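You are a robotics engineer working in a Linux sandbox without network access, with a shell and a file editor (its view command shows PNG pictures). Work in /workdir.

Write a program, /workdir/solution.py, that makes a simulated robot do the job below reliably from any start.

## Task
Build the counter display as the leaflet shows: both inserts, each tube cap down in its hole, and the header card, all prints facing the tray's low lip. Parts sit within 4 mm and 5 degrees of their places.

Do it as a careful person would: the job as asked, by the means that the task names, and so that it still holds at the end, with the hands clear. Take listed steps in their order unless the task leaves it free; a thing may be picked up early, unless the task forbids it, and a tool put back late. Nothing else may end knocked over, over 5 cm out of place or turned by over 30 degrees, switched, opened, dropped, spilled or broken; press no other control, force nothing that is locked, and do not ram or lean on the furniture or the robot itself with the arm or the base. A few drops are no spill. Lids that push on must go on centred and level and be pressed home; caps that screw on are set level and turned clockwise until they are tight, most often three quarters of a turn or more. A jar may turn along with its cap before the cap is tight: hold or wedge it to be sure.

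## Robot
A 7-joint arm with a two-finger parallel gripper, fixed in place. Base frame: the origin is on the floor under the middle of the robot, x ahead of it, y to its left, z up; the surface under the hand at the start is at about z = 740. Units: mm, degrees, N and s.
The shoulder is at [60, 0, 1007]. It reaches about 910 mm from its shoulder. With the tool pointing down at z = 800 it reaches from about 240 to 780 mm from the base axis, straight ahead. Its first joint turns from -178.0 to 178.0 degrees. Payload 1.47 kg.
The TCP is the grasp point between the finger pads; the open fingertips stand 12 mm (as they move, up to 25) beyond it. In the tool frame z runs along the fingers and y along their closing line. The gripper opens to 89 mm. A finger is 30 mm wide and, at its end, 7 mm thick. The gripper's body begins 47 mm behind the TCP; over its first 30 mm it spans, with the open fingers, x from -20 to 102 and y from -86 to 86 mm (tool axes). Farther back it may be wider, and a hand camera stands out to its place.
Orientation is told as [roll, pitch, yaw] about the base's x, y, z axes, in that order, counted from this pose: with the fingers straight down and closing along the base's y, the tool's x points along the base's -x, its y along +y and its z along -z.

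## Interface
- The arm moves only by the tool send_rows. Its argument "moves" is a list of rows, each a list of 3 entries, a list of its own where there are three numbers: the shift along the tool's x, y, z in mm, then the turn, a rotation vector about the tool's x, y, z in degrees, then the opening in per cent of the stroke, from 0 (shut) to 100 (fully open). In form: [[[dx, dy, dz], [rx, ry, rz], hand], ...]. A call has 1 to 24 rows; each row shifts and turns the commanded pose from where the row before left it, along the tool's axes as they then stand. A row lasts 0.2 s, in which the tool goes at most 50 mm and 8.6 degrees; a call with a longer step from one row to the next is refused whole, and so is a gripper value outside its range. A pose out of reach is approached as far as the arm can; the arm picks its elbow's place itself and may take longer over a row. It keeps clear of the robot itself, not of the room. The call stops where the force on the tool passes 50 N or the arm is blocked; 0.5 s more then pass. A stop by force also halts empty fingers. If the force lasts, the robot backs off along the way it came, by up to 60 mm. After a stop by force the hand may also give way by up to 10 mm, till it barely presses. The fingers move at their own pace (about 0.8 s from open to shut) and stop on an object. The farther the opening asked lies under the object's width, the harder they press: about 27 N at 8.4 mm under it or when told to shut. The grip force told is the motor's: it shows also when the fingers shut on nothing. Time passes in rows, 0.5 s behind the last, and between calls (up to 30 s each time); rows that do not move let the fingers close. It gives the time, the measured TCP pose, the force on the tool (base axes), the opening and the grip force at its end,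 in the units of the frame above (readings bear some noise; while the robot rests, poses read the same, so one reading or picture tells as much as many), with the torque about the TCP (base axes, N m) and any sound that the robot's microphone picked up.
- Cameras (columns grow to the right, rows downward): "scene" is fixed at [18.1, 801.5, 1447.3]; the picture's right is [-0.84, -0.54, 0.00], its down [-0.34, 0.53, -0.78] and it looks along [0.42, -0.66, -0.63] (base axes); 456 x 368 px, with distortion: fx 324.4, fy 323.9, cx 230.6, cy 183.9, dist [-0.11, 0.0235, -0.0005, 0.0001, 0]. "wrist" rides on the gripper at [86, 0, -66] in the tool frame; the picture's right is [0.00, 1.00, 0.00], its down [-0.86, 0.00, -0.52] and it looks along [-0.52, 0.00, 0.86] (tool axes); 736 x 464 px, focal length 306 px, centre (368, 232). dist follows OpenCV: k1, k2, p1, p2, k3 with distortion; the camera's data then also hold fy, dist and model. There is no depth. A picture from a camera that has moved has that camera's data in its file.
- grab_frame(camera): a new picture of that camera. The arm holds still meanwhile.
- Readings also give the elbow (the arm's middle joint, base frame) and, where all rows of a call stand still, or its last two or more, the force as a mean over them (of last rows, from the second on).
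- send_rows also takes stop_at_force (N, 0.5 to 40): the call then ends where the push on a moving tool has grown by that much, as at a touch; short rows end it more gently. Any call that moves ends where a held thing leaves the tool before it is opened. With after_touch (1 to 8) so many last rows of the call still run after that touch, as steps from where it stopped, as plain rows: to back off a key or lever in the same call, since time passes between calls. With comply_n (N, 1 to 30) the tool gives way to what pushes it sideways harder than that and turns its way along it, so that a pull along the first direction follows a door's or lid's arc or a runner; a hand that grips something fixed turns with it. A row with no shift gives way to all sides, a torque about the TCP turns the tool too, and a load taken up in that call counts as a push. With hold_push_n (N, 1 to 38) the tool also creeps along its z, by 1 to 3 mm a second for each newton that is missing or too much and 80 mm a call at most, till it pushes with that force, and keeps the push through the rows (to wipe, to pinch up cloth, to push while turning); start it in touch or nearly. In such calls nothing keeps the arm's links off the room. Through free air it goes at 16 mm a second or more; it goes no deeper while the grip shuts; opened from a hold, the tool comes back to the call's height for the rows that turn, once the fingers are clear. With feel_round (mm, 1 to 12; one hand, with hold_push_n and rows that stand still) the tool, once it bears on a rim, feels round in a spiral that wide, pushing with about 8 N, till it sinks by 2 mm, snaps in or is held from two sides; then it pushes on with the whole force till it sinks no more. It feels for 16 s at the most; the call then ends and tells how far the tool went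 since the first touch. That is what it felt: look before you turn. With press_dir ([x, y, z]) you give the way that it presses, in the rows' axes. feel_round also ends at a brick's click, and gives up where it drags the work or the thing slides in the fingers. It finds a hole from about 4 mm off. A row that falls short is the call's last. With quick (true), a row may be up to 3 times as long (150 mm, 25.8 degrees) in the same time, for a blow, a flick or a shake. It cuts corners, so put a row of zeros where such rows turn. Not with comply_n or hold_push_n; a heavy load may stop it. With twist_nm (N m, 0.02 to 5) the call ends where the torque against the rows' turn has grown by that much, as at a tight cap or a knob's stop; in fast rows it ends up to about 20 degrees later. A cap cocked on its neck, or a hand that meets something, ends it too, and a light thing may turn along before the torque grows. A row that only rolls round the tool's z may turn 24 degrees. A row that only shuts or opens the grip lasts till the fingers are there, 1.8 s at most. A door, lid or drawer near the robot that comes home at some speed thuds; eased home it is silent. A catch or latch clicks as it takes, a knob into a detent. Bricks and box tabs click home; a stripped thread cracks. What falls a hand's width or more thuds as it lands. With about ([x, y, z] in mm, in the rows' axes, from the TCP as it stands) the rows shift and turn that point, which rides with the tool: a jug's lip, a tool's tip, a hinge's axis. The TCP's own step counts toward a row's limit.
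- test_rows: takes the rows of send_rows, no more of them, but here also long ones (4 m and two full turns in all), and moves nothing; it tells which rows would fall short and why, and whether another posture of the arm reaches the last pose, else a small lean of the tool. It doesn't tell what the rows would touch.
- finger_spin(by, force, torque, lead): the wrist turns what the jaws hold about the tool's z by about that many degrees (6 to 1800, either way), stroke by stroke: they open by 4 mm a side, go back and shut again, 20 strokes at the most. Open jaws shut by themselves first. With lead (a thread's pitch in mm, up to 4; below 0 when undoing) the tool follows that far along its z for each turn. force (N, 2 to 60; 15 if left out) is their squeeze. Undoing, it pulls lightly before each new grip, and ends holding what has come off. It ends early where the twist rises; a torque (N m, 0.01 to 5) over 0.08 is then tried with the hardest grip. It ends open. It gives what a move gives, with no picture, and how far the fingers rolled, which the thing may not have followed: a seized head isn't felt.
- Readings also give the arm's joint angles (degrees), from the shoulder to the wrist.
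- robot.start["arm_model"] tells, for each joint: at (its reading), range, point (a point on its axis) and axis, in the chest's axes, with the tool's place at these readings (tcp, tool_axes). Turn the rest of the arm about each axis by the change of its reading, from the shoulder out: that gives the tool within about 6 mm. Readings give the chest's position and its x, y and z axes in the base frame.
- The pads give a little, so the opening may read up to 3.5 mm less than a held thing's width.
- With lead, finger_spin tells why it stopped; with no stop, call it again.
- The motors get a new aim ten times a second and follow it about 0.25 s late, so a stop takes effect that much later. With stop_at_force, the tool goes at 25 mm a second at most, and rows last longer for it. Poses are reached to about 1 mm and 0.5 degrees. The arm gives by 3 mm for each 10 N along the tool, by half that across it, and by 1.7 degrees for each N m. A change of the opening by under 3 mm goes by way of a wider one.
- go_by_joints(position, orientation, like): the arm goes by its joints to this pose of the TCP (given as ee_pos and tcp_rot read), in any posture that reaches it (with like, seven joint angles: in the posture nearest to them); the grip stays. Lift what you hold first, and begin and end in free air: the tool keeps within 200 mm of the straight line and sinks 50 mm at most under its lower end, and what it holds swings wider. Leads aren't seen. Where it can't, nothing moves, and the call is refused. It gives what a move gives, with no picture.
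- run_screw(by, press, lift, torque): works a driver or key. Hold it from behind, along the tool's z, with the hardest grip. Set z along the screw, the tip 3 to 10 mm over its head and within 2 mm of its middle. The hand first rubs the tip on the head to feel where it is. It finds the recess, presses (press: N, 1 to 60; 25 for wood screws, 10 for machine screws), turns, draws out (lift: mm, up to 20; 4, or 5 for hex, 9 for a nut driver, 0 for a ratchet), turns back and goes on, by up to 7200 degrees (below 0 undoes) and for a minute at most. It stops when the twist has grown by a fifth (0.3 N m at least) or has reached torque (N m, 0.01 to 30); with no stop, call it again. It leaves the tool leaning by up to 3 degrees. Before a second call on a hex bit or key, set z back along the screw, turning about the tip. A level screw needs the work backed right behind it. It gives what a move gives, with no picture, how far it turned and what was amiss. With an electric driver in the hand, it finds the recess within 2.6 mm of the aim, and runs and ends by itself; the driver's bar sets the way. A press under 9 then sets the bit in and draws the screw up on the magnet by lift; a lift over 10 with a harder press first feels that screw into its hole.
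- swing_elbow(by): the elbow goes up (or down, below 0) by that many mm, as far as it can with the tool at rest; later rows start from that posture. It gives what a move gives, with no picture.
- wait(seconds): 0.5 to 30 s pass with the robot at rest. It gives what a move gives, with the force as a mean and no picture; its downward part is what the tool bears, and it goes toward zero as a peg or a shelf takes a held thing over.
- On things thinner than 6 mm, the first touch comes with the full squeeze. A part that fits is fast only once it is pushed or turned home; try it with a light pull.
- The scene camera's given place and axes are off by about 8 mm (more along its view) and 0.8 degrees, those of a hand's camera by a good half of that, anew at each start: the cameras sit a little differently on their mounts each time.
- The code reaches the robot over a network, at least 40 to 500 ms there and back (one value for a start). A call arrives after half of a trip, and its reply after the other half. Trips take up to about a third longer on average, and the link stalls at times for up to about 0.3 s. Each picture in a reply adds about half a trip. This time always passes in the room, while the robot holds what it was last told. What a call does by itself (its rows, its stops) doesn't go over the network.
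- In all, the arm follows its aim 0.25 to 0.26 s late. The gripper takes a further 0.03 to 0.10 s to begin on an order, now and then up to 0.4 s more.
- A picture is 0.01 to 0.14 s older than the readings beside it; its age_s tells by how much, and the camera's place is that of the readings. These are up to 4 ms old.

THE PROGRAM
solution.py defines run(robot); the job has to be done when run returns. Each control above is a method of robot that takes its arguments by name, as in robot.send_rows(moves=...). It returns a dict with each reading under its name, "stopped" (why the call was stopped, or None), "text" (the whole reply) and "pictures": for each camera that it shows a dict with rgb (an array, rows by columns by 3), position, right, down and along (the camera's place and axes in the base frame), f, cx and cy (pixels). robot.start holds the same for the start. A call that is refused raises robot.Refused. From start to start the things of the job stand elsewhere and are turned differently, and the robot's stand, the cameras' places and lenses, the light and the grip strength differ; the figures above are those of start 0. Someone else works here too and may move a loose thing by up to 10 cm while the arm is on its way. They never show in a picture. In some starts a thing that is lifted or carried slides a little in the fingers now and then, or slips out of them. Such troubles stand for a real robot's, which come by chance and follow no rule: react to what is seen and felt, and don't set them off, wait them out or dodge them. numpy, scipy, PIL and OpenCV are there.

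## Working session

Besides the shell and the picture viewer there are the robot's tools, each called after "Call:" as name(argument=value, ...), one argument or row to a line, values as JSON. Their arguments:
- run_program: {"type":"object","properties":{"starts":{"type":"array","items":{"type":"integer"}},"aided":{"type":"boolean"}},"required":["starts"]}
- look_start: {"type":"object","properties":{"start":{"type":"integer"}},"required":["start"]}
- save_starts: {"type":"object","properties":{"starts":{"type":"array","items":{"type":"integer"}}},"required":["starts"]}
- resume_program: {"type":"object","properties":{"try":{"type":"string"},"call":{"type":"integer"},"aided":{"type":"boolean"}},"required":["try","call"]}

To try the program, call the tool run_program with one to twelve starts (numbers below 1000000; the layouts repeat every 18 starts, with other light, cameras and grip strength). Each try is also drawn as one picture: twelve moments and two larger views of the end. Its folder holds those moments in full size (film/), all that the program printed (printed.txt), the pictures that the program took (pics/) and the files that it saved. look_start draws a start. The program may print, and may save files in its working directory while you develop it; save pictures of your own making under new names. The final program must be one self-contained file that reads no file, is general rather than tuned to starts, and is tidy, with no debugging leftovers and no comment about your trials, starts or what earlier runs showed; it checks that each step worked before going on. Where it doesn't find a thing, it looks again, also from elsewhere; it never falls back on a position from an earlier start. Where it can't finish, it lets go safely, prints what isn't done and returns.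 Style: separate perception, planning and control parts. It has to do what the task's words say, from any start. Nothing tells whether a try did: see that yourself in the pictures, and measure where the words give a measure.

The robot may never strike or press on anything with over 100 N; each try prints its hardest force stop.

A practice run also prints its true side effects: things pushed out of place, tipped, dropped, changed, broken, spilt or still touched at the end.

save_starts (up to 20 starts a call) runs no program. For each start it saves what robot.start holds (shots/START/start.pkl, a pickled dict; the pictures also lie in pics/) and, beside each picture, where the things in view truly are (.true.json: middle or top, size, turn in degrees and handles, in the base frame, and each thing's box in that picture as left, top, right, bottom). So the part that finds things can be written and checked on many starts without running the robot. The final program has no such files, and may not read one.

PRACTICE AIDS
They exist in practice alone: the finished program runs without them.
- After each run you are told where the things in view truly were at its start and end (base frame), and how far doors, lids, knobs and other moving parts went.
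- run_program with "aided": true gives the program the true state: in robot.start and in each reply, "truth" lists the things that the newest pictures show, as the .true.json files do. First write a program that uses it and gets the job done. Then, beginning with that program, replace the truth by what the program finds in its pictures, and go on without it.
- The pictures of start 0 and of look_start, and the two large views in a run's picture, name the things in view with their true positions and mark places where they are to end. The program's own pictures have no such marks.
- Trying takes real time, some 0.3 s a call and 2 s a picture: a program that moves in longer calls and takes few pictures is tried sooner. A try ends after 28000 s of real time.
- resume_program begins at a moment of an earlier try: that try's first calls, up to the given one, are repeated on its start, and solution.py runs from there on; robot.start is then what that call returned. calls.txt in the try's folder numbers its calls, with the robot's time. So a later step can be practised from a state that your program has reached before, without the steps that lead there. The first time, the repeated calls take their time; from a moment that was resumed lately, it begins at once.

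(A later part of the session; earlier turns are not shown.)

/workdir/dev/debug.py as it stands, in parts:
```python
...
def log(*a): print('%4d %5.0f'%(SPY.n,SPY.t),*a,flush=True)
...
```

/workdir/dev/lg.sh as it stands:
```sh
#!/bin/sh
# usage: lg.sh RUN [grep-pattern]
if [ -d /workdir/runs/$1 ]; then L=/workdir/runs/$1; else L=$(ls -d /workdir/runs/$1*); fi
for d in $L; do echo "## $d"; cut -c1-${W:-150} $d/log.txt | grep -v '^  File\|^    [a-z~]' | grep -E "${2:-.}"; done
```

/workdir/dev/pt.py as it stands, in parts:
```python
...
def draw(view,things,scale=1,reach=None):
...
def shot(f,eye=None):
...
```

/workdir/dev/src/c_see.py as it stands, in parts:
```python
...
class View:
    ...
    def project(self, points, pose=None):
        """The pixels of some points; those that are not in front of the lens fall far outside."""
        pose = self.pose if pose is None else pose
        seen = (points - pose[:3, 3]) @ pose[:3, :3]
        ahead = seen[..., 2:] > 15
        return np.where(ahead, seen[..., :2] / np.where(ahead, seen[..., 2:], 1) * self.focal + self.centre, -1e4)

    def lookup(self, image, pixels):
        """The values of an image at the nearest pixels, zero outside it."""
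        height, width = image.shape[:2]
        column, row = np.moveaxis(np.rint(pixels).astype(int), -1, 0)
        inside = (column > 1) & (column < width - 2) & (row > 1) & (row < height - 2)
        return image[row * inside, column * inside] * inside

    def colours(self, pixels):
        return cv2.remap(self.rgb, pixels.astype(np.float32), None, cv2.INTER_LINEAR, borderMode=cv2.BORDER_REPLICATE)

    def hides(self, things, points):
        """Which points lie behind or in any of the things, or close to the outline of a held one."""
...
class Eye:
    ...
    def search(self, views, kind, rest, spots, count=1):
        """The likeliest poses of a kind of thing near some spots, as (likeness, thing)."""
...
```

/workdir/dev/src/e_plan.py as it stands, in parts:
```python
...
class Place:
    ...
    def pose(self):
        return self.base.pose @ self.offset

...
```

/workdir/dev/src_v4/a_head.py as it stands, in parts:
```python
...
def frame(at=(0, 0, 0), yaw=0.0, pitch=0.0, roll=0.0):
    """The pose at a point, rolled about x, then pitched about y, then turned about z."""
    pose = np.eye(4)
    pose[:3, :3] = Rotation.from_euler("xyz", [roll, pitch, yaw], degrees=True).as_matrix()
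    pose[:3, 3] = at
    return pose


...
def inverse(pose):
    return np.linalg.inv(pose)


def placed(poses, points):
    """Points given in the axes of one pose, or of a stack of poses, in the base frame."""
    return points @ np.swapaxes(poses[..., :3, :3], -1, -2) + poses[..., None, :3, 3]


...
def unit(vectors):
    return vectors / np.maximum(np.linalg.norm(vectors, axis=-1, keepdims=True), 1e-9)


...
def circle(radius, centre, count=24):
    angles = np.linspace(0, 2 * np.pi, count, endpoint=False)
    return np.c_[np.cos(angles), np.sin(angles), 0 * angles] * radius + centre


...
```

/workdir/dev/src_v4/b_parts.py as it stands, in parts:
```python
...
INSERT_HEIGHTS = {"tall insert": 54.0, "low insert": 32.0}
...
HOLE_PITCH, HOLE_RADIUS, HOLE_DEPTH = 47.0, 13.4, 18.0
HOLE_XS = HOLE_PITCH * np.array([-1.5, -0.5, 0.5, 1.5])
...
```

Call:
run_program(
  starts=[48,50,51,52,53,37],
  aided=true,
)

```text
start 48: the program ran to its end; ended at 746 s after 555 calls; force stops 0; side effects: none; picture: runs/031_start48/film.png
truly, at the start (base frame, mm): display tray middle [603.0, 43.0, 759.0], turned -163.0 degrees; tall display insert middle [668.0, 349.0, 767.0], turned -90.0 degrees; low display insert middle [573.0, 337.0, 756.0], turned -86.0 degrees; header card middle [733.0, -268.0, 848.0], turned -77.0 degrees; body cream travel tube middle [429.0, 410.0, 748.0], turned -95.0 degrees; body cream travel tube middle [476.0, -183.0, 748.0], turned -73.0 degrees; foot balm travel tube middle [429.0, 291.0, 748.0], turned -88.0 degrees; foot balm travel tube middle [566.0, -398.0, 748.0], turned -102.0 degrees; foot balm travel tube middle [444.0, -82.0, 748.0], turned -89.0 degrees; hand cream travel tube middle [459.0, 350.0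, 748.0], turned -92.0 degrees; hand cream travel tube middle [576.0, -313.0, 748.0], turned -112.0 degrees; hand cream travel tube middle [519.0, 183.0, 748.0], turned -91.0 degrees
truly, at the end (base frame, mm): display tray middle [604.0, 43.0, 759.0], turned -163.0 degrees; tall display insert middle [612.0, 18.0, 771.0], turned -163.0 degrees; low display insert middle [597.0, 72.0, 760.0], turned -163.0 degrees; header card middle [621.0, -15.0, 844.0], turned -163.0 degrees; body cream travel tube middle [679.0, 38.0, 830.0], turned -163.0 degrees; body cream travel tube middle [634.0, 25.0, 830.0], turned -163.0 degrees; foot balm travel tube middle [590.0, 11.0, 830.0], turned -163.0 degrees; foot balm travel tube middle [664.0, 94.0, 808.0], turned -163.0 degrees; foot balm travel tube middle [544.0, -2.0, 830.0], turned -163.0 degrees; hand cream travel tube middle [575.0, 66.0, 808.0], turned -163.0 degrees; hand cream travel tube middle [620.0, 80.0, 808.0], turned -163.0 degrees; hand cream travel tube middle [529.0, 52.0, 808.0], turned -163.0 degrees; display leaflet middle [849.0, 133.0, 873.0], turned -88.0 degrees; slotted block middle [742.0, -266.0, 757.0], turned -77.0 degrees
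[] troubles 0 finds 0 misfits 0
calls 555 pics 63 sim 746 real 405 cpu 43  END card [1.9, 0.0, 1.0] rest [2.7, 0.0, 0.0]

start 50: the program ran to its end; ended at 878 s after 615 calls; force stops 0; side effects: none; picture: runs/031_start50/film.png
truly, at the start (base frame, mm): display tray middle [599.0, 227.0, 759.0], turned 177.0 degrees; tall display insert middle [662.0, 442.0, 767.0], turned -102.0 degrees; low display insert middle [544.0, 454.0, 756.0], turned -94.0 degrees; header card middle [633.0, -45.0, 848.0], turned -91.0 degrees; body cream travel tube middle [491.0, 629.0, 748.0], turned -103.0 degrees; body cream travel tube middle [439.0, -46.0, 748.0], turned -91.0 degrees; foot balm travel tube middle [432.0, 424.0, 748.0], turned -93.0 degrees; foot balm travel tube middle [499.0, -254.0, 748.0], turned -111.0 degrees; foot balm travel tube middle [479.0, 83.0, 748.0], turned -50.0 degrees; hand cream travel tube middle [387.0, 504.0, 748.0], turned -106.0 degrees; hand cream travel tube middle [466.0, -148.0, 748.0], turned -120.0 degrees; hand cream travel tube middle [395.0, 225.0, 748.0], turned -97.0 degrees; slotted block middle [636.0, -45.0, 757.0], turned -91.0 degrees
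truly, at the end (base frame, mm): display tray middle [599.0, 226.0, 759.0], turned 177.0 degrees; tall display insert middle [598.0, 200.0, 771.0], turned -3.0 degrees; low display insert middle [602.0, 257.0, 760.0], turned 177.0 degrees; header card middle [597.0, 170.0, 844.0], turned 177.0 degrees; body cream travel tube middle [669.0, 197.0, 830.0], turned 177.0 degrees; body cream travel tube middle [621.0, 199.0, 830.0], turned 177.0 degrees; foot balm travel tube middle [574.0, 201.0, 830.0], turned 177.0 degrees; foot balm travel tube middle [672.0, 253.0, 808.0], turned 177.0 degrees; foot balm travel tube middle [527.0, 202.0, 830.0], turned 177.0 degrees; hand cream travel tube middle [579.0, 258.0, 808.0], turned 177.0 degrees; hand cream travel tube middle [625.0, 255.0, 808.0], turned 177.0 degrees; hand cream travel tube middle [532.0, 260.0, 808.0], turned 177.0 degrees; display leaflet middle [860.0, 319.0, 873.0], turned -100.0 degrees; slotted block middle [635.0, -45.0, 757.0], turned -91.0 degrees
[] troubles 1 finds 1 misfits 0
calls 615 pics 70 sim 878 real 488 cpu 57  END card [2.8, 0.0, 1.0] rest [2.4, 0.0, 0.0]

start 51: the program ran to its end; ended at 2231 s after 1090 calls; force stops 0; side effects: none; picture: runs/031_start51/film.png
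truly, at the start (base frame, mm): display tray middle [560.0, 5.0, 759.0], turned -5.0 degrees; tall display insert middle [742.0, 263.0, 767.0], turned 81.0 degrees; low display insert middle [605.0, 349.0, 756.0], turned -83.0 degrees; header card middle [737.0, -214.0, 848.0], turned -91.0 degrees; body cream travel tube middle [456.0, 365.0, 748.0], turned -84.0 degrees; body cream travel tube middle [468.0, -233.0, 748.0], turned -102.0 degrees; foot balm travel tube middle [441.0, 229.0, 748.0], turned -98.0 degrees; foot balm travel tube middle [585.0, -397.0, 748.0], turned -100.0 degrees; foot balm travel tube middle [585.0, -107.0, 748.0], turned -87.0 degrees; hand cream travel tube middle [446.0, 296.0, 748.0], turned -97.0 degrees; hand cream travel tube middle [446.0, -334.0, 748.0], turned -134.0 degrees; hand cream travel tube middle [585.0, 170.0, 748.0], turned -61.0 degrees
truly, at the end (base frame, mm): display tray middle [562.0, 7.0, 759.0], turned -5.0 degrees; tall display insert middle [565.0, 32.0, 771.0], turned 175.0 degrees; low display insert middle [559.0, -24.0, 760.0], turned 174.0 degrees; header card middle [737.0, -214.0, 848.0], turned -91.0 degrees; body cream travel tube middle [543.0, 34.0, 830.0], turned -5.0 degrees; body cream travel tube middle [495.0, 39.0, 830.0], turned -5.0 degrees; foot balm travel tube middle [637.0, 26.0, 830.0], turned -5.0 degrees; foot balm travel tube middle [490.0, -17.0, 808.0], turned -6.0 degrees; foot balm travel tube middle [588.0, 30.0, 830.0], turned -6.0 degrees; hand cream travel tube middle [630.0, -32.0, 808.0], turned -6.0 degrees; hand cream travel tube middle [583.0, -25.0, 808.0], turned -6.0 degrees; hand cream travel tube middle [536.0, -22.0, 808.0], turned -6.0 degrees; slotted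 block middle [740.0, -214.0, 757.0], turned -91.0 degrees; card glue tin middle [965.0, -480.0, 782.0], turned -104.0 degrees
['Stopped: could not place the card: the card is not where it was. Not done: card.'] troubles 25 finds 24 misfits 0
calls 1090 pics 182 sim 2231 real 989 cpu 148  END card [327.1, 86.0, 2.0] rest [2.6, 1.0, 0.0]

start 52: the program ran to its end; ended at 1319 s after 947 calls; force stops 0; side effects: none; picture: runs/031_start52/film.png
truly, at the start (base frame, mm): display tray middle [678.0, -25.0, 759.0], turned 3.0 degrees; tall display insert middle [671.0, 323.0, 767.0], turned -98.0 degrees; low display insert middle [573.0, 309.0, 756.0], turned -82.0 degrees; header card middle [684.0, -211.0, 848.0], turned -73.0 degrees; body cream travel tube middle [440.0, 426.0, 748.0], turned -66.0 degrees; body cream travel tube middle [432.0, -179.0, 748.0], turned -83.0 degrees; foot balm travel tube middle [431.0, 282.0, 748.0], turned -86.0 degrees; foot balm travel tube middle [547.0, -367.0, 748.0], turned -60.0 degrees; foot balm travel tube middle [473.0, -45.0, 748.0], turned -46.0 degrees; hand cream travel tube middle [459.0, 350.0, 748.0], turned -92.0 degrees; hand cream travel tube middle [562.0, -163.0, 748.0], turned -117.0 degrees; hand cream travel tube middle [563.0, 91.0, 748.0], turned -74.0 degrees
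truly, at the end (base frame, mm): display tray middle [679.0, -24.0, 759.0], turned 3.0 degrees; tall display insert middle [678.0, 2.0, 771.0], turned -177.0 degrees; low display insert middle [682.0, -54.0, 760.0], turned -177.0 degrees; header card middle [684.0, -211.0, 848.0], turned -73.0 degrees; body cream travel tube middle [654.0, 1.0, 830.0], turned 3.0 degrees; body cream travel tube middle [607.0, -2.0, 830.0], turned 3.0 degrees; foot balm travel tube middle [748.0, 5.0, 830.0], turned 3.0 degrees; foot balm travel tube middle [612.0, -57.0, 808.0], turned 3.0 degrees; foot balm travel tube middle [702.0, 3.0, 830.0], turned 3.0 degrees; hand cream travel tube middle [459.0, 350.0, 748.0], turned -92.0 degrees; hand cream travel tube middle [649.0, -80.0, 810.0], turned -3.0 degrees; hand cream travel tube middle [563.0, 91.0, 748.0], turned -74.0 degrees; slotted block middle [687.0, -211.0, 757.0], turned -73.0 degrees
['Stopped: could not place the green tube: the table was not where it was expected. Not done: green tube, green tube, green tube, card.'] troubles 43 finds 3 misfits 0
calls 947 pics 128 sim 1319 real 721 cpu 66  END card [245.8, 76.0, 2.0] rest [102.0, 3.0, 2.0]

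start 53: the program ran to its end; ended at 933 s after 625 calls; force stops 0; side effects: none; picture: runs/031_start53/film.png
truly, at the start (base frame, mm): display tray middle [532.0, 38.0, 759.0], turned -10.0 degrees; tall display insert middle [703.0, 347.0, 767.0], turned -111.0 degrees; low display insert middle [749.0, 72.0, 756.0], turned 103.0 degrees; header card middle [722.0, -269.0, 848.0], turned -55.0 degrees; body cream travel tube middle [437.0, 436.0, 748.0], turned -83.0 degrees; body cream travel tube middle [456.0, -178.0, 748.0], turned -95.0 degrees; foot balm travel tube middle [553.0, 284.0, 748.0], turned -87.0 degrees; foot balm travel tube middle [438.0, -346.0, 748.0], turned -101.0 degrees; foot balm travel tube middle [429.0, -104.0, 748.0], turned -86.0 degrees; hand cream travel tube middle [432.0, 318.0, 748.0], turned -80.0 degrees; hand cream travel tube middle [571.0, -288.0, 748.0], turned -113.0 degrees; hand cream travel tube middle [572.0, 208.0, 748.0], turned -87.0 degrees
truly, at the end (base frame, mm): display tray middle [532.0, 39.0, 759.0], turned -9.0 degrees; tall display insert middle [535.0, 65.0, 771.0], turned -9.0 degrees; low display insert middle [527.0, 8.0, 760.0], turned 171.0 degrees; header card middle [543.0, 99.0, 844.0], turned -9.0 degrees; body cream travel tube middle [511.0, 69.0, 830.0], turned -9.0 degrees; body cream travel tube middle [467.0, 76.0, 830.0], turned -9.0 degrees; foot balm travel tube middle [604.0, 54.0, 830.0], turned -9.0 degrees; foot balm travel tube middle [458.0, 18.0, 808.0], turned -9.0 degrees; foot balm travel tube middle [557.0, 62.0, 830.0], turned -9.0 degrees; hand cream travel tube middle [597.0, -2.0, 808.0], turned -9.0 degrees; hand cream travel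 tube middle [551.0, 4.0, 808.0], turned -9.0 degrees; hand cream travel tube middle [504.0, 12.0, 808.0], turned -9.0 degrees
[] troubles 2 finds 0 misfits 0
calls 625 pics 77 sim 933 real 479 cpu 38  END card [2.7, 0.0, 1.0] rest [2.7, 0.0, 0.0]

start 37: the program ran to its end; ended at 1004 s after 652 calls; force stops 0; side effects: none; picture: runs/031_start37/film.png
truly, at the start (base frame, mm): display tray middle [490.0, 58.0, 759.0], turned -180.0 degrees; tall display insert middle [680.0, 193.0, 767.0], turned -177.0 degrees; low display insert middle [650.0, 477.0, 756.0], turned -45.0 degrees; header card middle [776.0, -182.0, 848.0], turned -109.0 degrees; body cream travel tube middle [445.0, 466.0, 748.0], turned -97.0 degrees; body cream travel tube middle [534.0, -137.0, 748.0], turned -81.0 degrees; foot balm travel tube middle [463.0, 342.0, 748.0], turned -87.0 degrees; foot balm travel tube middle [563.0, -285.0, 748.0], turned -90.0 degrees; foot balm travel tube middle [521.0, -57.0, 748.0], turned -85.0 degrees; hand cream travel tube middle [587.0, 294.0, 748.0], turned -128.0 degrees; hand cream travel tube middle [443.0, -231.0, 748.0], turned -119.0 degrees; hand cream travel tube middle [456.0, 261.0, 748.0], turned -63.0 degrees
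truly, at the end (base frame, mm): display tray middle [491.0, 57.0, 759.0], turned -180.0 degrees; tall display insert middle [491.0, 31.0, 771.0], turned -180.0 degrees; low display insert middle [491.0, 87.0, 760.0], turned 0.0 degrees; header card middle [490.0, 1.0, 844.0], turned -180.0 degrees; body cream travel tube middle [561.0, 31.0, 830.0], turned -180.0 degrees; body cream travel tube middle [514.0, 31.0, 830.0], turned -180.0 degrees; foot balm travel tube middle [467.0, 31.0, 830.0], turned -180.0 degrees; foot balm travel tube middle [562.0, 88.0, 808.0], turned -180.0 degrees; foot balm travel tube middle [420.0, 31.0, 830.0], turned -179.0 degrees; hand cream travel tube middle [467.0, 87.0, 808.0], turned -180.0 degrees; hand cream travel tube middle [515.0, 88.0, 808.0], turned -180.0 degrees; hand cream travel tube middle [419.0, 86.0, 808.0], turned 180.0 degrees
[] troubles 7 finds 2 misfits 0
calls 652 pics 79 sim 1004 real 559 cpu 78  END card [2.9, 0.0, 2.0] rest [2.7, 1.0, 0.0]
```

```bash
cd /workdir && W=170 dev/lg.sh 031_start51 | awk '/FILL 10/{p=1} p' | head -22; W=170 dev/lg.sh 031_start51 'TROUBLE' | head -3
```

```text
 556  1005 === FILL 10 card [ 0.  58.7  4. ]
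 556  1005 take card upright [ 736.6 -215.4  848.4] -> built [567.   64.6 844.4] top cost 64/1/17
 561  1018   refit p066 card False 0.00 moved [0. 0. 0.] err [-0.4 -1.4  0.4  0.7] tilt 2
 561  1018   TROUBLE the card is not where it was
 562  1020 FIND card [ 736.6 -215.4  848.4]
 580  1058   found True upright [ 737.2 -213.7  848.3] err [ 0.2  0.3  0.3 -0.4] tilt 2
 580  1058 take card upright [ 737.2 -213.7  848.3] -> built [567.   64.6 844.4] top cost 64/0/17
 584  1071   refit p071 card False 0.00 moved [0. 0. 0.] err [ 0.2  0.3  0.3 -0.4] tilt 2
 584  1071   TROUBLE the card is not where it was
 585  1073 FIND card [ 737.2 -213.7  848.3]
 603  1112   found True upright [ 737.1 -214.2  848.3] err [ 0.1 -0.2  0.3 -0.3] tilt 2
 603  1112 take card upright [ 737.1 -214.2  848.3] -> built [567.   64.6 844.4] top cost 64/0/17
 607  1125   refit p076 card False 0.00 moved [0. 0. 0.] err [ 0.1 -0.2  0.3 -0.3] tilt 2
 607  1125   TROUBLE the card is not where it was
 608  1127 FIND card [ 737.1 -214.2  848.3]
 625  1162   found True upright [ 737.1 -213.8  848.3] err [ 0.1  0.2  0.3 -0.3] tilt 2
 625  1162 take card upright [ 737.1 -213.8  848.3] -> built [567.   64.6 844.4] top cost 64/0/17
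 629  1174   refit p081 card False 0.00 moved [0. 0. 0.] err [ 0.1  0.2  0.3 -0.3] tilt 2
 629  1174   TROUBLE the card is not where it was
 630  1176 FIND card [ 737.1 -213.8  848.3]
 648  1217   found True upright [ 737.3 -213.9  848.3] err [ 0.3  0.1  0.3 -0.4] tilt 2
 648  1217 take card upright [ 737.3 -213.9  848.3] -> built [567.   64.6 844.4] top cost 64/0/17
## /workdir/runs/031_start51
 216   379   TROUBLE the arm was stopped
 561  1018   TROUBLE the card is not where it was
```

```bash
cd /workdir && W=160 dev/lg.sh 031_start52 | awk '/FILL 6/{p=1} p' | head -70; W=100 dev/lg.sh 031_start52 'TROUBLE|FILL' | awk '{$1="";$2="";print}' | uniq -c
```

```text
 309   449 === FILL 6 pink tube [-70.5   0.   14. ]
 309   449 take pink tube lying [ 547.3 -367.   748.3] -> upright [ 555.1 -310.3  790.3] flanks cost 2/0/33
 314   459   refit p040 pink tube True 0.92 moved [-0.4  0.4  0. ] err [-0.   0.5  0.3 -0.4] tilt 98
 319   466   took w 30.5
 323   474   hold p041 True 0.87 [-0.3 -0.3 -0.2 -0.3 -0.1 -0.2] err [-0.4  0.3 -1.2 -0.4] tilt 0 w 30.5
 326   478    stop: stopped in row 7: the force on the [544.7, -330.2, 786.2] [0.4, -0.2, 0.5] [0.01, -0.01, 0.0] w 30.5
 328   481 take pink tube upright [ 555.1 -310.3  790.3] -> built [610.4 -58.3 808.3] top cost 0/0/8
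 333   490   refit p042 pink tube True 0.72 moved [-0.8  0.9  1.3] err [-1.7  1.6  0.3  0.9] tilt 0
 338   496   took w 6.0
 342   501   hold p043 True 0.87 [1.8 0.4 0.  0.2 0.6 0. ] err [ 0.7 -0.3  0.1 -0.4] tilt 0 w 6.0
 342   501   display p043 True (np.int64(149), np.float64(0.61)) moved [0.2 0.8] [ 0.8 -0.6  0.3 -0.1] [-0.1  0.3  0.3  0. ] [-0.5 -0.4  0.3 -0.3]
 358   517   dips True [ 0.   0.6 -4.6] n 16 [0.1, 0.1, -0.3] [0.04, -0.01, -0.02]
 359   519    stop: stopped in row 8: the force on the [607.9, -58.6, 866.6] [0.5, -0.7, -0.1] [-0.02, 0.01, 0.0] w 6.0
 359   519   bottoms True -0.2
 359   519   enter True at [ 0.7 -0.1 -0.3] [0.5, -0.7, -0.1] [-0.02, 0.01, 0.0]
 363   522   display p044 True (np.int64(219), np.float64(0.88)) moved [0.  0.3] [ 0.8 -0.3  0.3 -0. ] [-0.3  0.5  0.3  0.2] [-0.4 -0.2  0.3 -0.4]
 363   522   confirm True err [-0.8  0.6  0.3 -0.3] tilt 0
 363   522 === FILL 7 green tube [-23.5   0.   14. ]
 363   522 take green tube lying [ 562.3 -162.6  748.3] -> lying [ 505.1 -210.3  748.3] flanks cost 0/0/71
 368   530   refit p045 green tube True 0.63 moved [ 0.   0.3 -0.1] err [ 0.3  0.7  0.3 -0.3] tilt 98
 373   537   took w 29.7
 378   544    stop: stopped in row 6: the force on the [494.2, -204.0, 767.0] [0.4, 0.0, 0.9] [-0.05, -0.06, -0.01] w 29.7
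 380   546 take green tube lying [ 505.1 -210.3  748.3] -> upright [ 505.1 -210.3  790.3] flanks cost 2/0/57
 385   551   refit p046 green tube True 0.82 moved [0.4 0.1 0.3] err [-0.4  0.1  0.3  0. ] tilt 98
 390   558   took w 30.5
 394   566   hold p047 True 0.95 [-0.6  0.2 -0.8 -0.2  0.4  0.5] err [-0.2  0.2 -1.1  0.3] tilt 1 w 30.5
 397   570    stop: stopped in row 6: the force on the [494.6, -230.6, 786.7] [-0.2, -0.6, 0.7] [0.0, 0.02, 0.0] w 30.5
 399   573 take green tube upright [ 505.1 -210.3  790.3] -> built [657.1 -56.2 808.3] top cost 18/0/12
 405   583   refit p048 green tube True 0.77 moved [0.4 0.2 0.7] err [ 0.5 -0.1  0.3  0.4] tilt 0
 410   589   took w 6.9
 414   595   hold p049 True 0.90 [-0.7  0.1 -0.1  0.1  0.9 -0. ] err [ 0.3 -0.3 -0.2  0.4] tilt 0 w 6.9
 414   595   display p049 True (np.int64(226), np.float64(0.89)) moved [ 0.6 -0.2] [ 1.5 -0.4  0.3 -0. ] [0.2 0.3 0.3 0.1] [ 0.3 -0.2  0.3 -0.3]
 420   602   dips True [ 0.6 -0.  -4.3] n 6 [0.5, 0.3, 0.0] [0.02, 0.01, 0.02]
 421   604    stop: stopped in row 7: the force on the [661.4, -55.7, 866.7] [0.0, 0.0, 0.3] [0.01, -0.05, 0.0] w 6.9
 421   604   bottoms True 0.2
 421   604   enter True at [-0.6 -0.4  0.1] [0.0, 0.0, 0.3] [0.01, -0.05, 0.0]
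 425   607   display p050 True (np.int64(233), np.float64(0.92)) moved [-0.4  0.1] [ 1.1 -0.3  0.3  0. ] [-0.4  0.3  0.3  0.2] [ 0.3 -0.1  0.3 -0.3]
 425   607   confirm False None
 425   607 FIND green tube [657.8 -56.2 748.3]
 442   633   display p054 True (np.int64(400), np.float64(0.92)) moved [-0.3 -0.2] [ 0.8 -0.5  0.3  0. ] [-0.4  0.3  0.3  0. ] [-0.4 -0.   0.3 -0.2]
 446   643   refit p055 green tube False 0.49 moved [0. 0. 0.] err [-1.   1.   1.3  0.1] tilt 0
 450   650   refit p056 green tube True 0.81 moved [0.1 0.4 2.9] err [-0.9  1.4  1.3  2.9] tilt 0
 454   658   refit p057 green tube True 0.52 moved [ 0.  -1.   0.8] err [-0.9  0.4  1.3  3.7] tilt 0
 459   667   refit p058 green tube True 0.68 moved [-0.4  1.8 -5.9] err [-1.3  2.1  1.3 -2.1] tilt 0
 464   678   refit p059 green tube True 0.64 moved [-0.7 -3.8  2.5] err [-2.  -1.6  1.3  0.3] tilt 0
 464   678   found True upright [656.  -57.6 809.3] err [-2.  -1.6  1.3  0.3] tilt 0
 464   678 take green tube upright [656.  -57.6 809.3] -> built [657.1 -56.2 808.3] top cost 18/4/1
 475   694   took w 7.0
 479   698   hold p061 True 0.97 [ 1.9 -0.1 -0.5 -0.1  0.3  0. ] err [ 1.2  0.5  0.7 -0. ] tilt 1 w 7.0
 479   698   display p061 True (np.int64(218), np.float64(0.88)) moved [0.6 0.2] [ 1.4 -0.4  0.3 -0. ] [0.  0.4 0.3 0.2] [ 0.6 -0.2  0.3 -0.3]
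 485   704   dips True [-0.7  0.2 -4.6] n 6 [0.3, 0.2, -0.8] [-0.04, 0.01, -0.01]
 486   706    stop: stopped in row 8: the force on the [661.1, -57.3, 866.9] [0.3, 0.7, -0.3] [0.01, -0.01, 0.01] w 7.0
 486   706   bottoms True 0.1
 486   706   enter True at [0.3 1.2 0.1] [0.3, 0.7, -0.3] [0.01, -0.01, 0.01]
 490   709   display p062 True (np.int64(241), np.float64(0.95)) moved [-0.7  0. ] [ 0.7 -0.3  0.3 -0.1] [-0.3  0.4  0.3  0.2] [-0.1 -0.1  0.3 -0.4]
 490   709   confirm False None
 490   709 FIND green tube [657.4 -56.2 748.3]
 508   738   display p066 True (np.int64(394), np.float64(0.91)) moved [-0.  -0.7] [ 0.7 -1.   0.3  0. ] [-0.5 -0.1  0.3  0. ] [-0.4 -0.4  0.3 -0.2]
 512   747   refit p067 green tube True 0.58 moved [ 1.9 -3.1 -6.2] err [ 1.3 -2.3  1.5 -6.6] tilt 0
 516   754   refit p068 green tube True 0.75 moved [-1.2  3.9  8.9] err [0.3 1.8 1.5 2.4] tilt 0
 520   762   refit p069 green tube True 0.58 moved [-0.5 -1.9  3.7] err [-0.2  0.   1.5  6.1] tilt 0
 525   771   refit p070 green tube True 0.61 moved [-0.3  1.9 -8.6] err [-0.7  1.7  1.5 -2.5] tilt 0
 530   782   refit p071 green tube True 0.67 moved [-0.3 -2.9  5.3] err [-0.9 -1.1  1.5  2.8] tilt 0
 530   782   found True upright [656.1 -58.1 809.5] err [-0.9 -1.1  1.5  2.8] tilt 0
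 530   782 take green tube upright [656.1 -58.1 809.5] -> built [657.1 -56.5 808.3] top cost 18/1/1
 541   798   took w 6.7
 545   801   hold p073 True 0.97 [ 2.7 -0.3 -0.6 -0.2  0.2  0. ] err [ 1.4 -0.1  0.9  0.9] tilt 2 w 6.7
 545   801   display p073 True (np.int64(223), np.float64(0.86)) moved [0.7 0.6] [ 1.4 -0.4  0.3 -0.1] [0.  0.4 0.3 0.2] [ 0.4 -0.3  0.3 -0.5]
 551   807   dips True [-0.7 -0.2 -4.7] n 6 [0.1, -0.1, -0.4] [0.01, -0.01, -0.02]
 552   809    stop: stopped in row 7: the force on the [658.8, -56.1, 867.3] [0.6, -1.0, 0.0] [0.0, 0.03, 0.0] w 6.7
      1  
      1   === FILL 0 tall insert [ 0. 25.3 4. ]
      1   === FILL 1 low insert [ 0. -31.2 4. ]
      1   === FILL 2 cream tube [-70.5 0. 36. ]
      1   === FILL 3 cream tube [-23.5 0. 36. ]
      1   === FILL 4 pink tube [23.5 0. 36. ]
      1   === FILL 5 pink tube [70.5 0. 36. ]
      1   === FILL 6 pink tube [-70.5 0. 14. ]
      1   === FILL 7 green tube [-23.5 0. 14. ]
      1   TROUBLE the way of the green tube has changed
     42   TROUBLE the table was not where it was expected
```

```bash
cd /workdir && W=160 dev/lg.sh 031_start52 | awk '$1>=552 && $1<=640' | head -50; W=160 dev/lg.sh 031_start52 | tail -8; cat > /tmp/a.py <<'E'
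exec(open('/workdir/dev/pt.py').read())
v=shot('/workdir/runs/031_start51/p066.pkl'); c=v.get('card')
print(-unit(v.pose[:3,3]-c.middle)@c.pose[:3,1], placed(inverse(c.pose),v.pose[None,:3,3]))
a=draw(v,[c],1,4)
v2=shot('/workdir/runs/031_start52/p050.pkl'); t=[t for t in v2.things if t.kind=='green tube' and t.rest=='built'][0]
b=v2.d['pic']['rgb'][:,:,::-1].copy()
for r in (HOLE_RADIUS/3,HOLE_RADIUS+6):
    px=v2.project(placed(t.pose,circle(r,(0,0,HOLE_DEPTH)))); print(np.median(v2.colours(px[:,None])[:,0],0))
    for u in px: cv2.circle(b,tuple(u.astype(int)),0,(0,0,255),-1)
cv2.imwrite('/workdir/view/a.png',cv2.resize(np.hstack([v.d['pic']['rgb'][:,250:490,::-1],a[:,250:490],b[:,250:490]]),None,fx=1.7,fy=1.7,interpolation=cv2.INTER_CUBIC))
E
python3 /tmp/a.py
```

```text
 552   809    stop: stopped in row 7: the force on the [658.8, -56.1, 867.3] [0.6, -1.0, 0.0] [0.0, 0.03, 0.0] w 6.7
 552   809   bottoms True 0.3
 552   809   enter True at [-1.2 -0.3  0.1] [0.6, -1.0, 0.0] [0.0, 0.03, 0.0]
 556   812   display p074 True (np.int64(237), np.float64(0.94)) moved [-0.6 -0.1] [ 0.8 -0.5  0.3 -0. ] [-0.4  0.3  0.3  0.1] [-0.1 -0.3  0.3 -0.4]
 556   812   confirm False None
 556   812 FIND green tube [657.4 -56.4 748.3]
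 573   839   display p078 True (np.int64(397), np.float64(0.93)) moved [-0.3 -0.4] [ 0.5 -0.9  0.3 -0.1] [-0.6 -0.1  0.3 -0. ] [-0.6 -0.5  0.3 -0.3]
 577   848   refit p079 green tube False 0.49 moved [0. 0. 0.] err [ 0.5 -0.3 -1.1 -0.7] tilt 0
 581   854   refit p080 green tube True 0.96 moved [-1.5 -1.   1.7] err [-1.  -1.2 -1.1  1. ] tilt 0
 586   863   refit p081 green tube True 0.62 moved [ 1.9  1.6 -1. ] err [ 0.9  0.4 -1.1  0. ] tilt 0
 591   873   refit p082 green tube True 0.76 moved [-0.5 -2.1 -0.7] err [ 0.4 -1.7 -1.1 -0.7] tilt 0
 596   884   refit p083 green tube True 0.78 moved [ 2.7  7.  -1. ] err [ 3.   5.3 -1.1 -1.6] tilt 0
 596   884   found True upright [659.  -50.7 806.9] err [ 3.   5.3 -1.1 -1.6] tilt 0
 596   884 take green tube upright [659.  -50.7 806.9] -> built [656.9 -56.6 808.3] top cost 18/0/0
 601   892   MISSED p084 [('green tube', array([659., -51., 807.]))]
 606   898   took w 7.7
 610   902   hold p085 True 1.00 [-3.6 -6.3  0.8 -4.   0.6  0.9] err [-1.   0.4 -1.7 -0.2] tilt 5 w 7.7
 610   902   display p085 True (np.int64(241), np.float64(0.9)) moved [0.5 0.5] [ 1.1 -0.4  0.3 -0. ] [0.1 0.4 0.3 0.3] [ 0.6 -0.   0.3 -0.3]
 610   902   TROUBLE the way of the green tube has changed
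 616   909   hold p086 True 0.96 [-0.1 -0.3 -0.  -0.2  0.3  0.1] err [-0.5 -0.  -1.4 -0.7] tilt 1 w 7.7
 618   912    stop: stopped in row 6: the force on the [665.7, -53.1, 881.7] [-0.7, -0.2, -0.2] [0.02, 0.02, -0.01] w 7.7
 618   912   TROUBLE the table was not where it was expected
 624   919   hold p087 True 0.93 [-2.7  0.4  0.3  0.2  1.1  0. ] err [-0.8 -0.2 -1.8  0.4] tilt 1 w 7.7
 626   922    stop: stopped in row 5: the force on the [667.5, -51.7, 881.6] [0.3, 0.8, 1.0] [-0.02, -0.02, -0.01] w 7.7
 626   922   TROUBLE the table was not where it was expected
 632   929   hold p088 True 0.93 [-0.6  0.3 -0.   0.2  0.7  0. ] err [-1.2  0.1 -1.4  0.5] tilt 1 w 7.7
 634   932    stop: stopped in row 5: the force on the [666.3, -53.6, 881.9] [-0.5, -0.2, 1.5] [0.01, 0.0, 0.01] w 7.7
 634   932   TROUBLE the table was not where it was expected
 640   938   hold p089 True 0.93 [-0.3  0.3 -0.   0.2  0.5  0. ] err [-1.  -0.6 -2.   0.4] tilt 1 w 7.1
 928  1288   TROUBLE the table was not where it was expected
 934  1295   hold p126 True 0.90 [-0.1  0.1  0.   0.1  0.1 -0. ] err [-0.1 -0.1 -2.2  0.2] tilt 2 w 7.1
 936  1298    stop: stopped in row 5: the force on the [663.3, -51.9, 881.4] [-0.3, -0.5, 1.4] [-0.03, -0.02, -0.04] w 7.1
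 936  1298   TROUBLE the table was not where it was expected
 942  1305   hold p127 True 0.93 [-0.1  0.   0.   0.   0.1 -0. ] err [-0.8 -0.1 -2.1  0.2] tilt 2 w 7.1
 944  1307    stop: stopped in row 5: the force on the [662.9, -52.7, 881.4] [-1.0, -0.7, 1.7] [-0.03, 0.05, 0.01] w 7.1
 944  1307   TROUBLE the table was not where it was expected
 945  1308    stop: stopped in row 2: the force on the [662.9, -52.7, 881.3] [-0.4, -0.9, 0.3] [0.0, 0.05, -0.03] w 7.1
0.06741668502866575 [[115.6  -15.85 304.13]]
[37.99 43.66 23.84]
[93.53 75.73 53.3 ]
```

View /workdir/view/a.png

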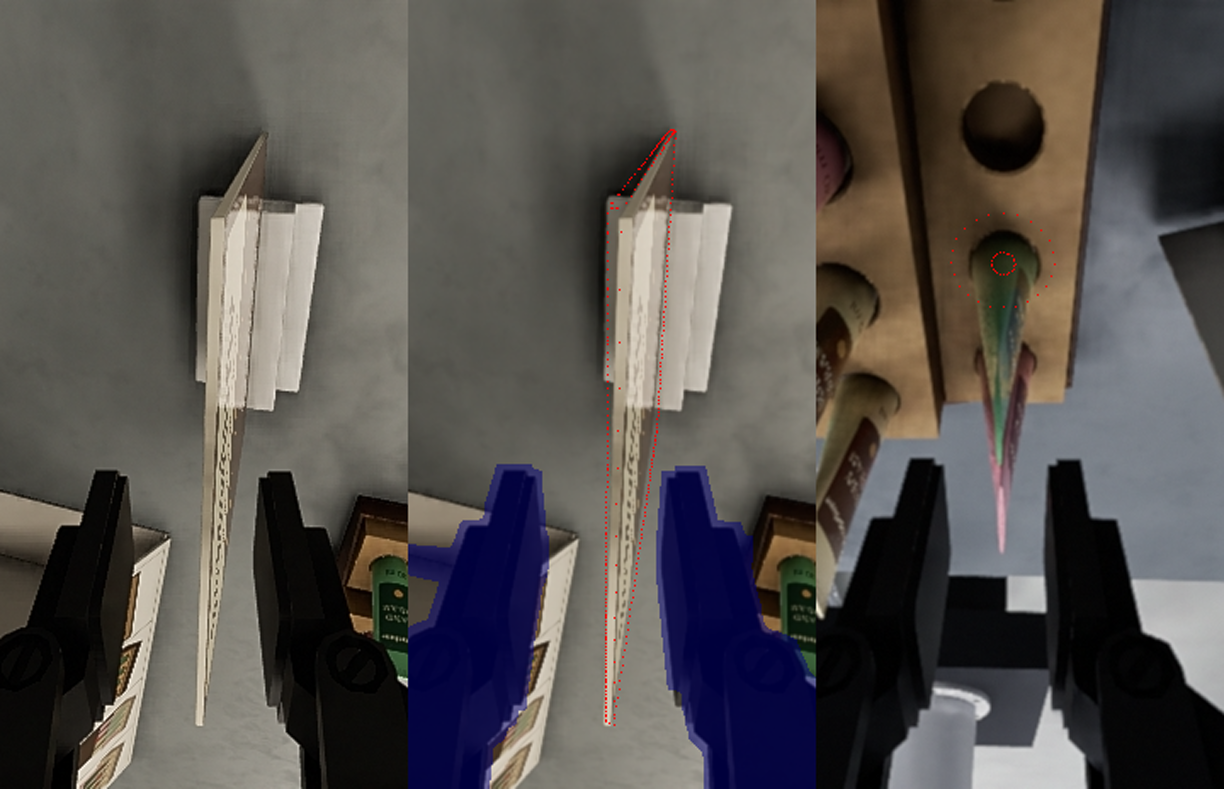

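```bash
cd /workdir && cat > /tmp/c.py <<'E'
exec(open('/workdir/dev/pt.py').read())
import re
S=collections.defaultdict(list)
for d in sorted(glob.glob('/workdir/runs/02[3-5]*')+glob.glob('/workdir/runs/03*')):
    L=open(d+'/log.txt').read().split('\n')
    for a,b in zip(L,L[1:]):
        m=re.search(r'display p(\d+) True',a)
        if m and 'confirm' in b:
            v=shot(d+'/p%s.pkl'%m[1]); tubes=[t for t in v.things if t.is_tube and t.rest=='built']
            if not tubes or v.get('card').rest=='built': continue
            t=min(tubes,key=lambda t:np.linalg.norm((t.middle-v.d['tool'][:3,3])[:2]))
            def m_(pose):
                px=[v.project(placed(pose,circle(r,(0,0,HOLE_DEPTH)))) for r in (HOLE_RADIUS/3,HOLE_RADIUS+6)]
                h,top=(np.median(v.colours(p[:,None])[:,0],0) for p in px)
                s=np.log((h+6)/(top+6))
                return [h.sum()/top.sum(),s[0]-s[1],s[2]-s[1],v.lookup(v.maps['green'],px[0]).mean(),v.lookup(v.maps['pink'],px[0]).mean()] if v.lookup(v.open,px[0]).all() else None
            r=m_(t.pose)
            if r: S[t.kind].append(r)
            for k in INSERT_HEIGHTS:
                for x in HOLE_XS:
                    p=v.get(k).pose@frame((x,0,INSERT_HEIGHTS[k]-18))
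                    if all(np.linalg.norm(p[:3,3]-u.pose[:3,3])>10 for u in tubes) and np.linalg.norm(p[:3,3]-t.pose[:3,3])<70 and not v.hides(tubes,placed(p,np.array([[0,0,18.]]))).any() and (r:=m_(p)): S['empty'].append(r)
for k,a in S.items():
    a=np.array(a); print(k,len(a)); print(np.percentile(a,[0,5,50,95,100],axis=0).T)
E
python3 /tmp/c.py
```

```text
pink tube 54
[[  0.76   0.85   0.95   1.2    1.32]
 [  0.13   0.16   0.2    0.23   0.26]
 [  0.14   0.18   0.29   0.35   0.39]
 [  0.     0.     0.     0.     0.  ]
 [117.12 206.35 255.   255.   255.  ]]
empty 184
[[ 0.1   0.12  0.23  0.33  0.41]
 [ 0.04  0.05  0.11  0.17  0.22]
 [-0.22 -0.19 -0.14 -0.07 -0.02]
 [ 0.    0.    0.    0.    0.  ]
 [ 0.    0.    0.    1.17 45.42]]
cream tube 38
[[ 0.98  0.99  1.13  1.3   1.42]
 [-0.13 -0.12 -0.1  -0.07 -0.07]
 [-0.03 -0.01  0.02  0.07  0.08]
 [ 0.    0.    0.    0.    0.  ]
 [ 0.    0.    0.    0.    0.  ]]
green tube 52
[[  0.43   0.54   0.74   0.94   1.05]
 [ -0.5   -0.41  -0.32  -0.21  -0.12]
 [ -0.24  -0.19  -0.1   -0.03  -0.  ]
 [ 15.29  36.57 127.35 254.45 255.  ]
 [  0.     0.     0.     0.     0.  ]]
```

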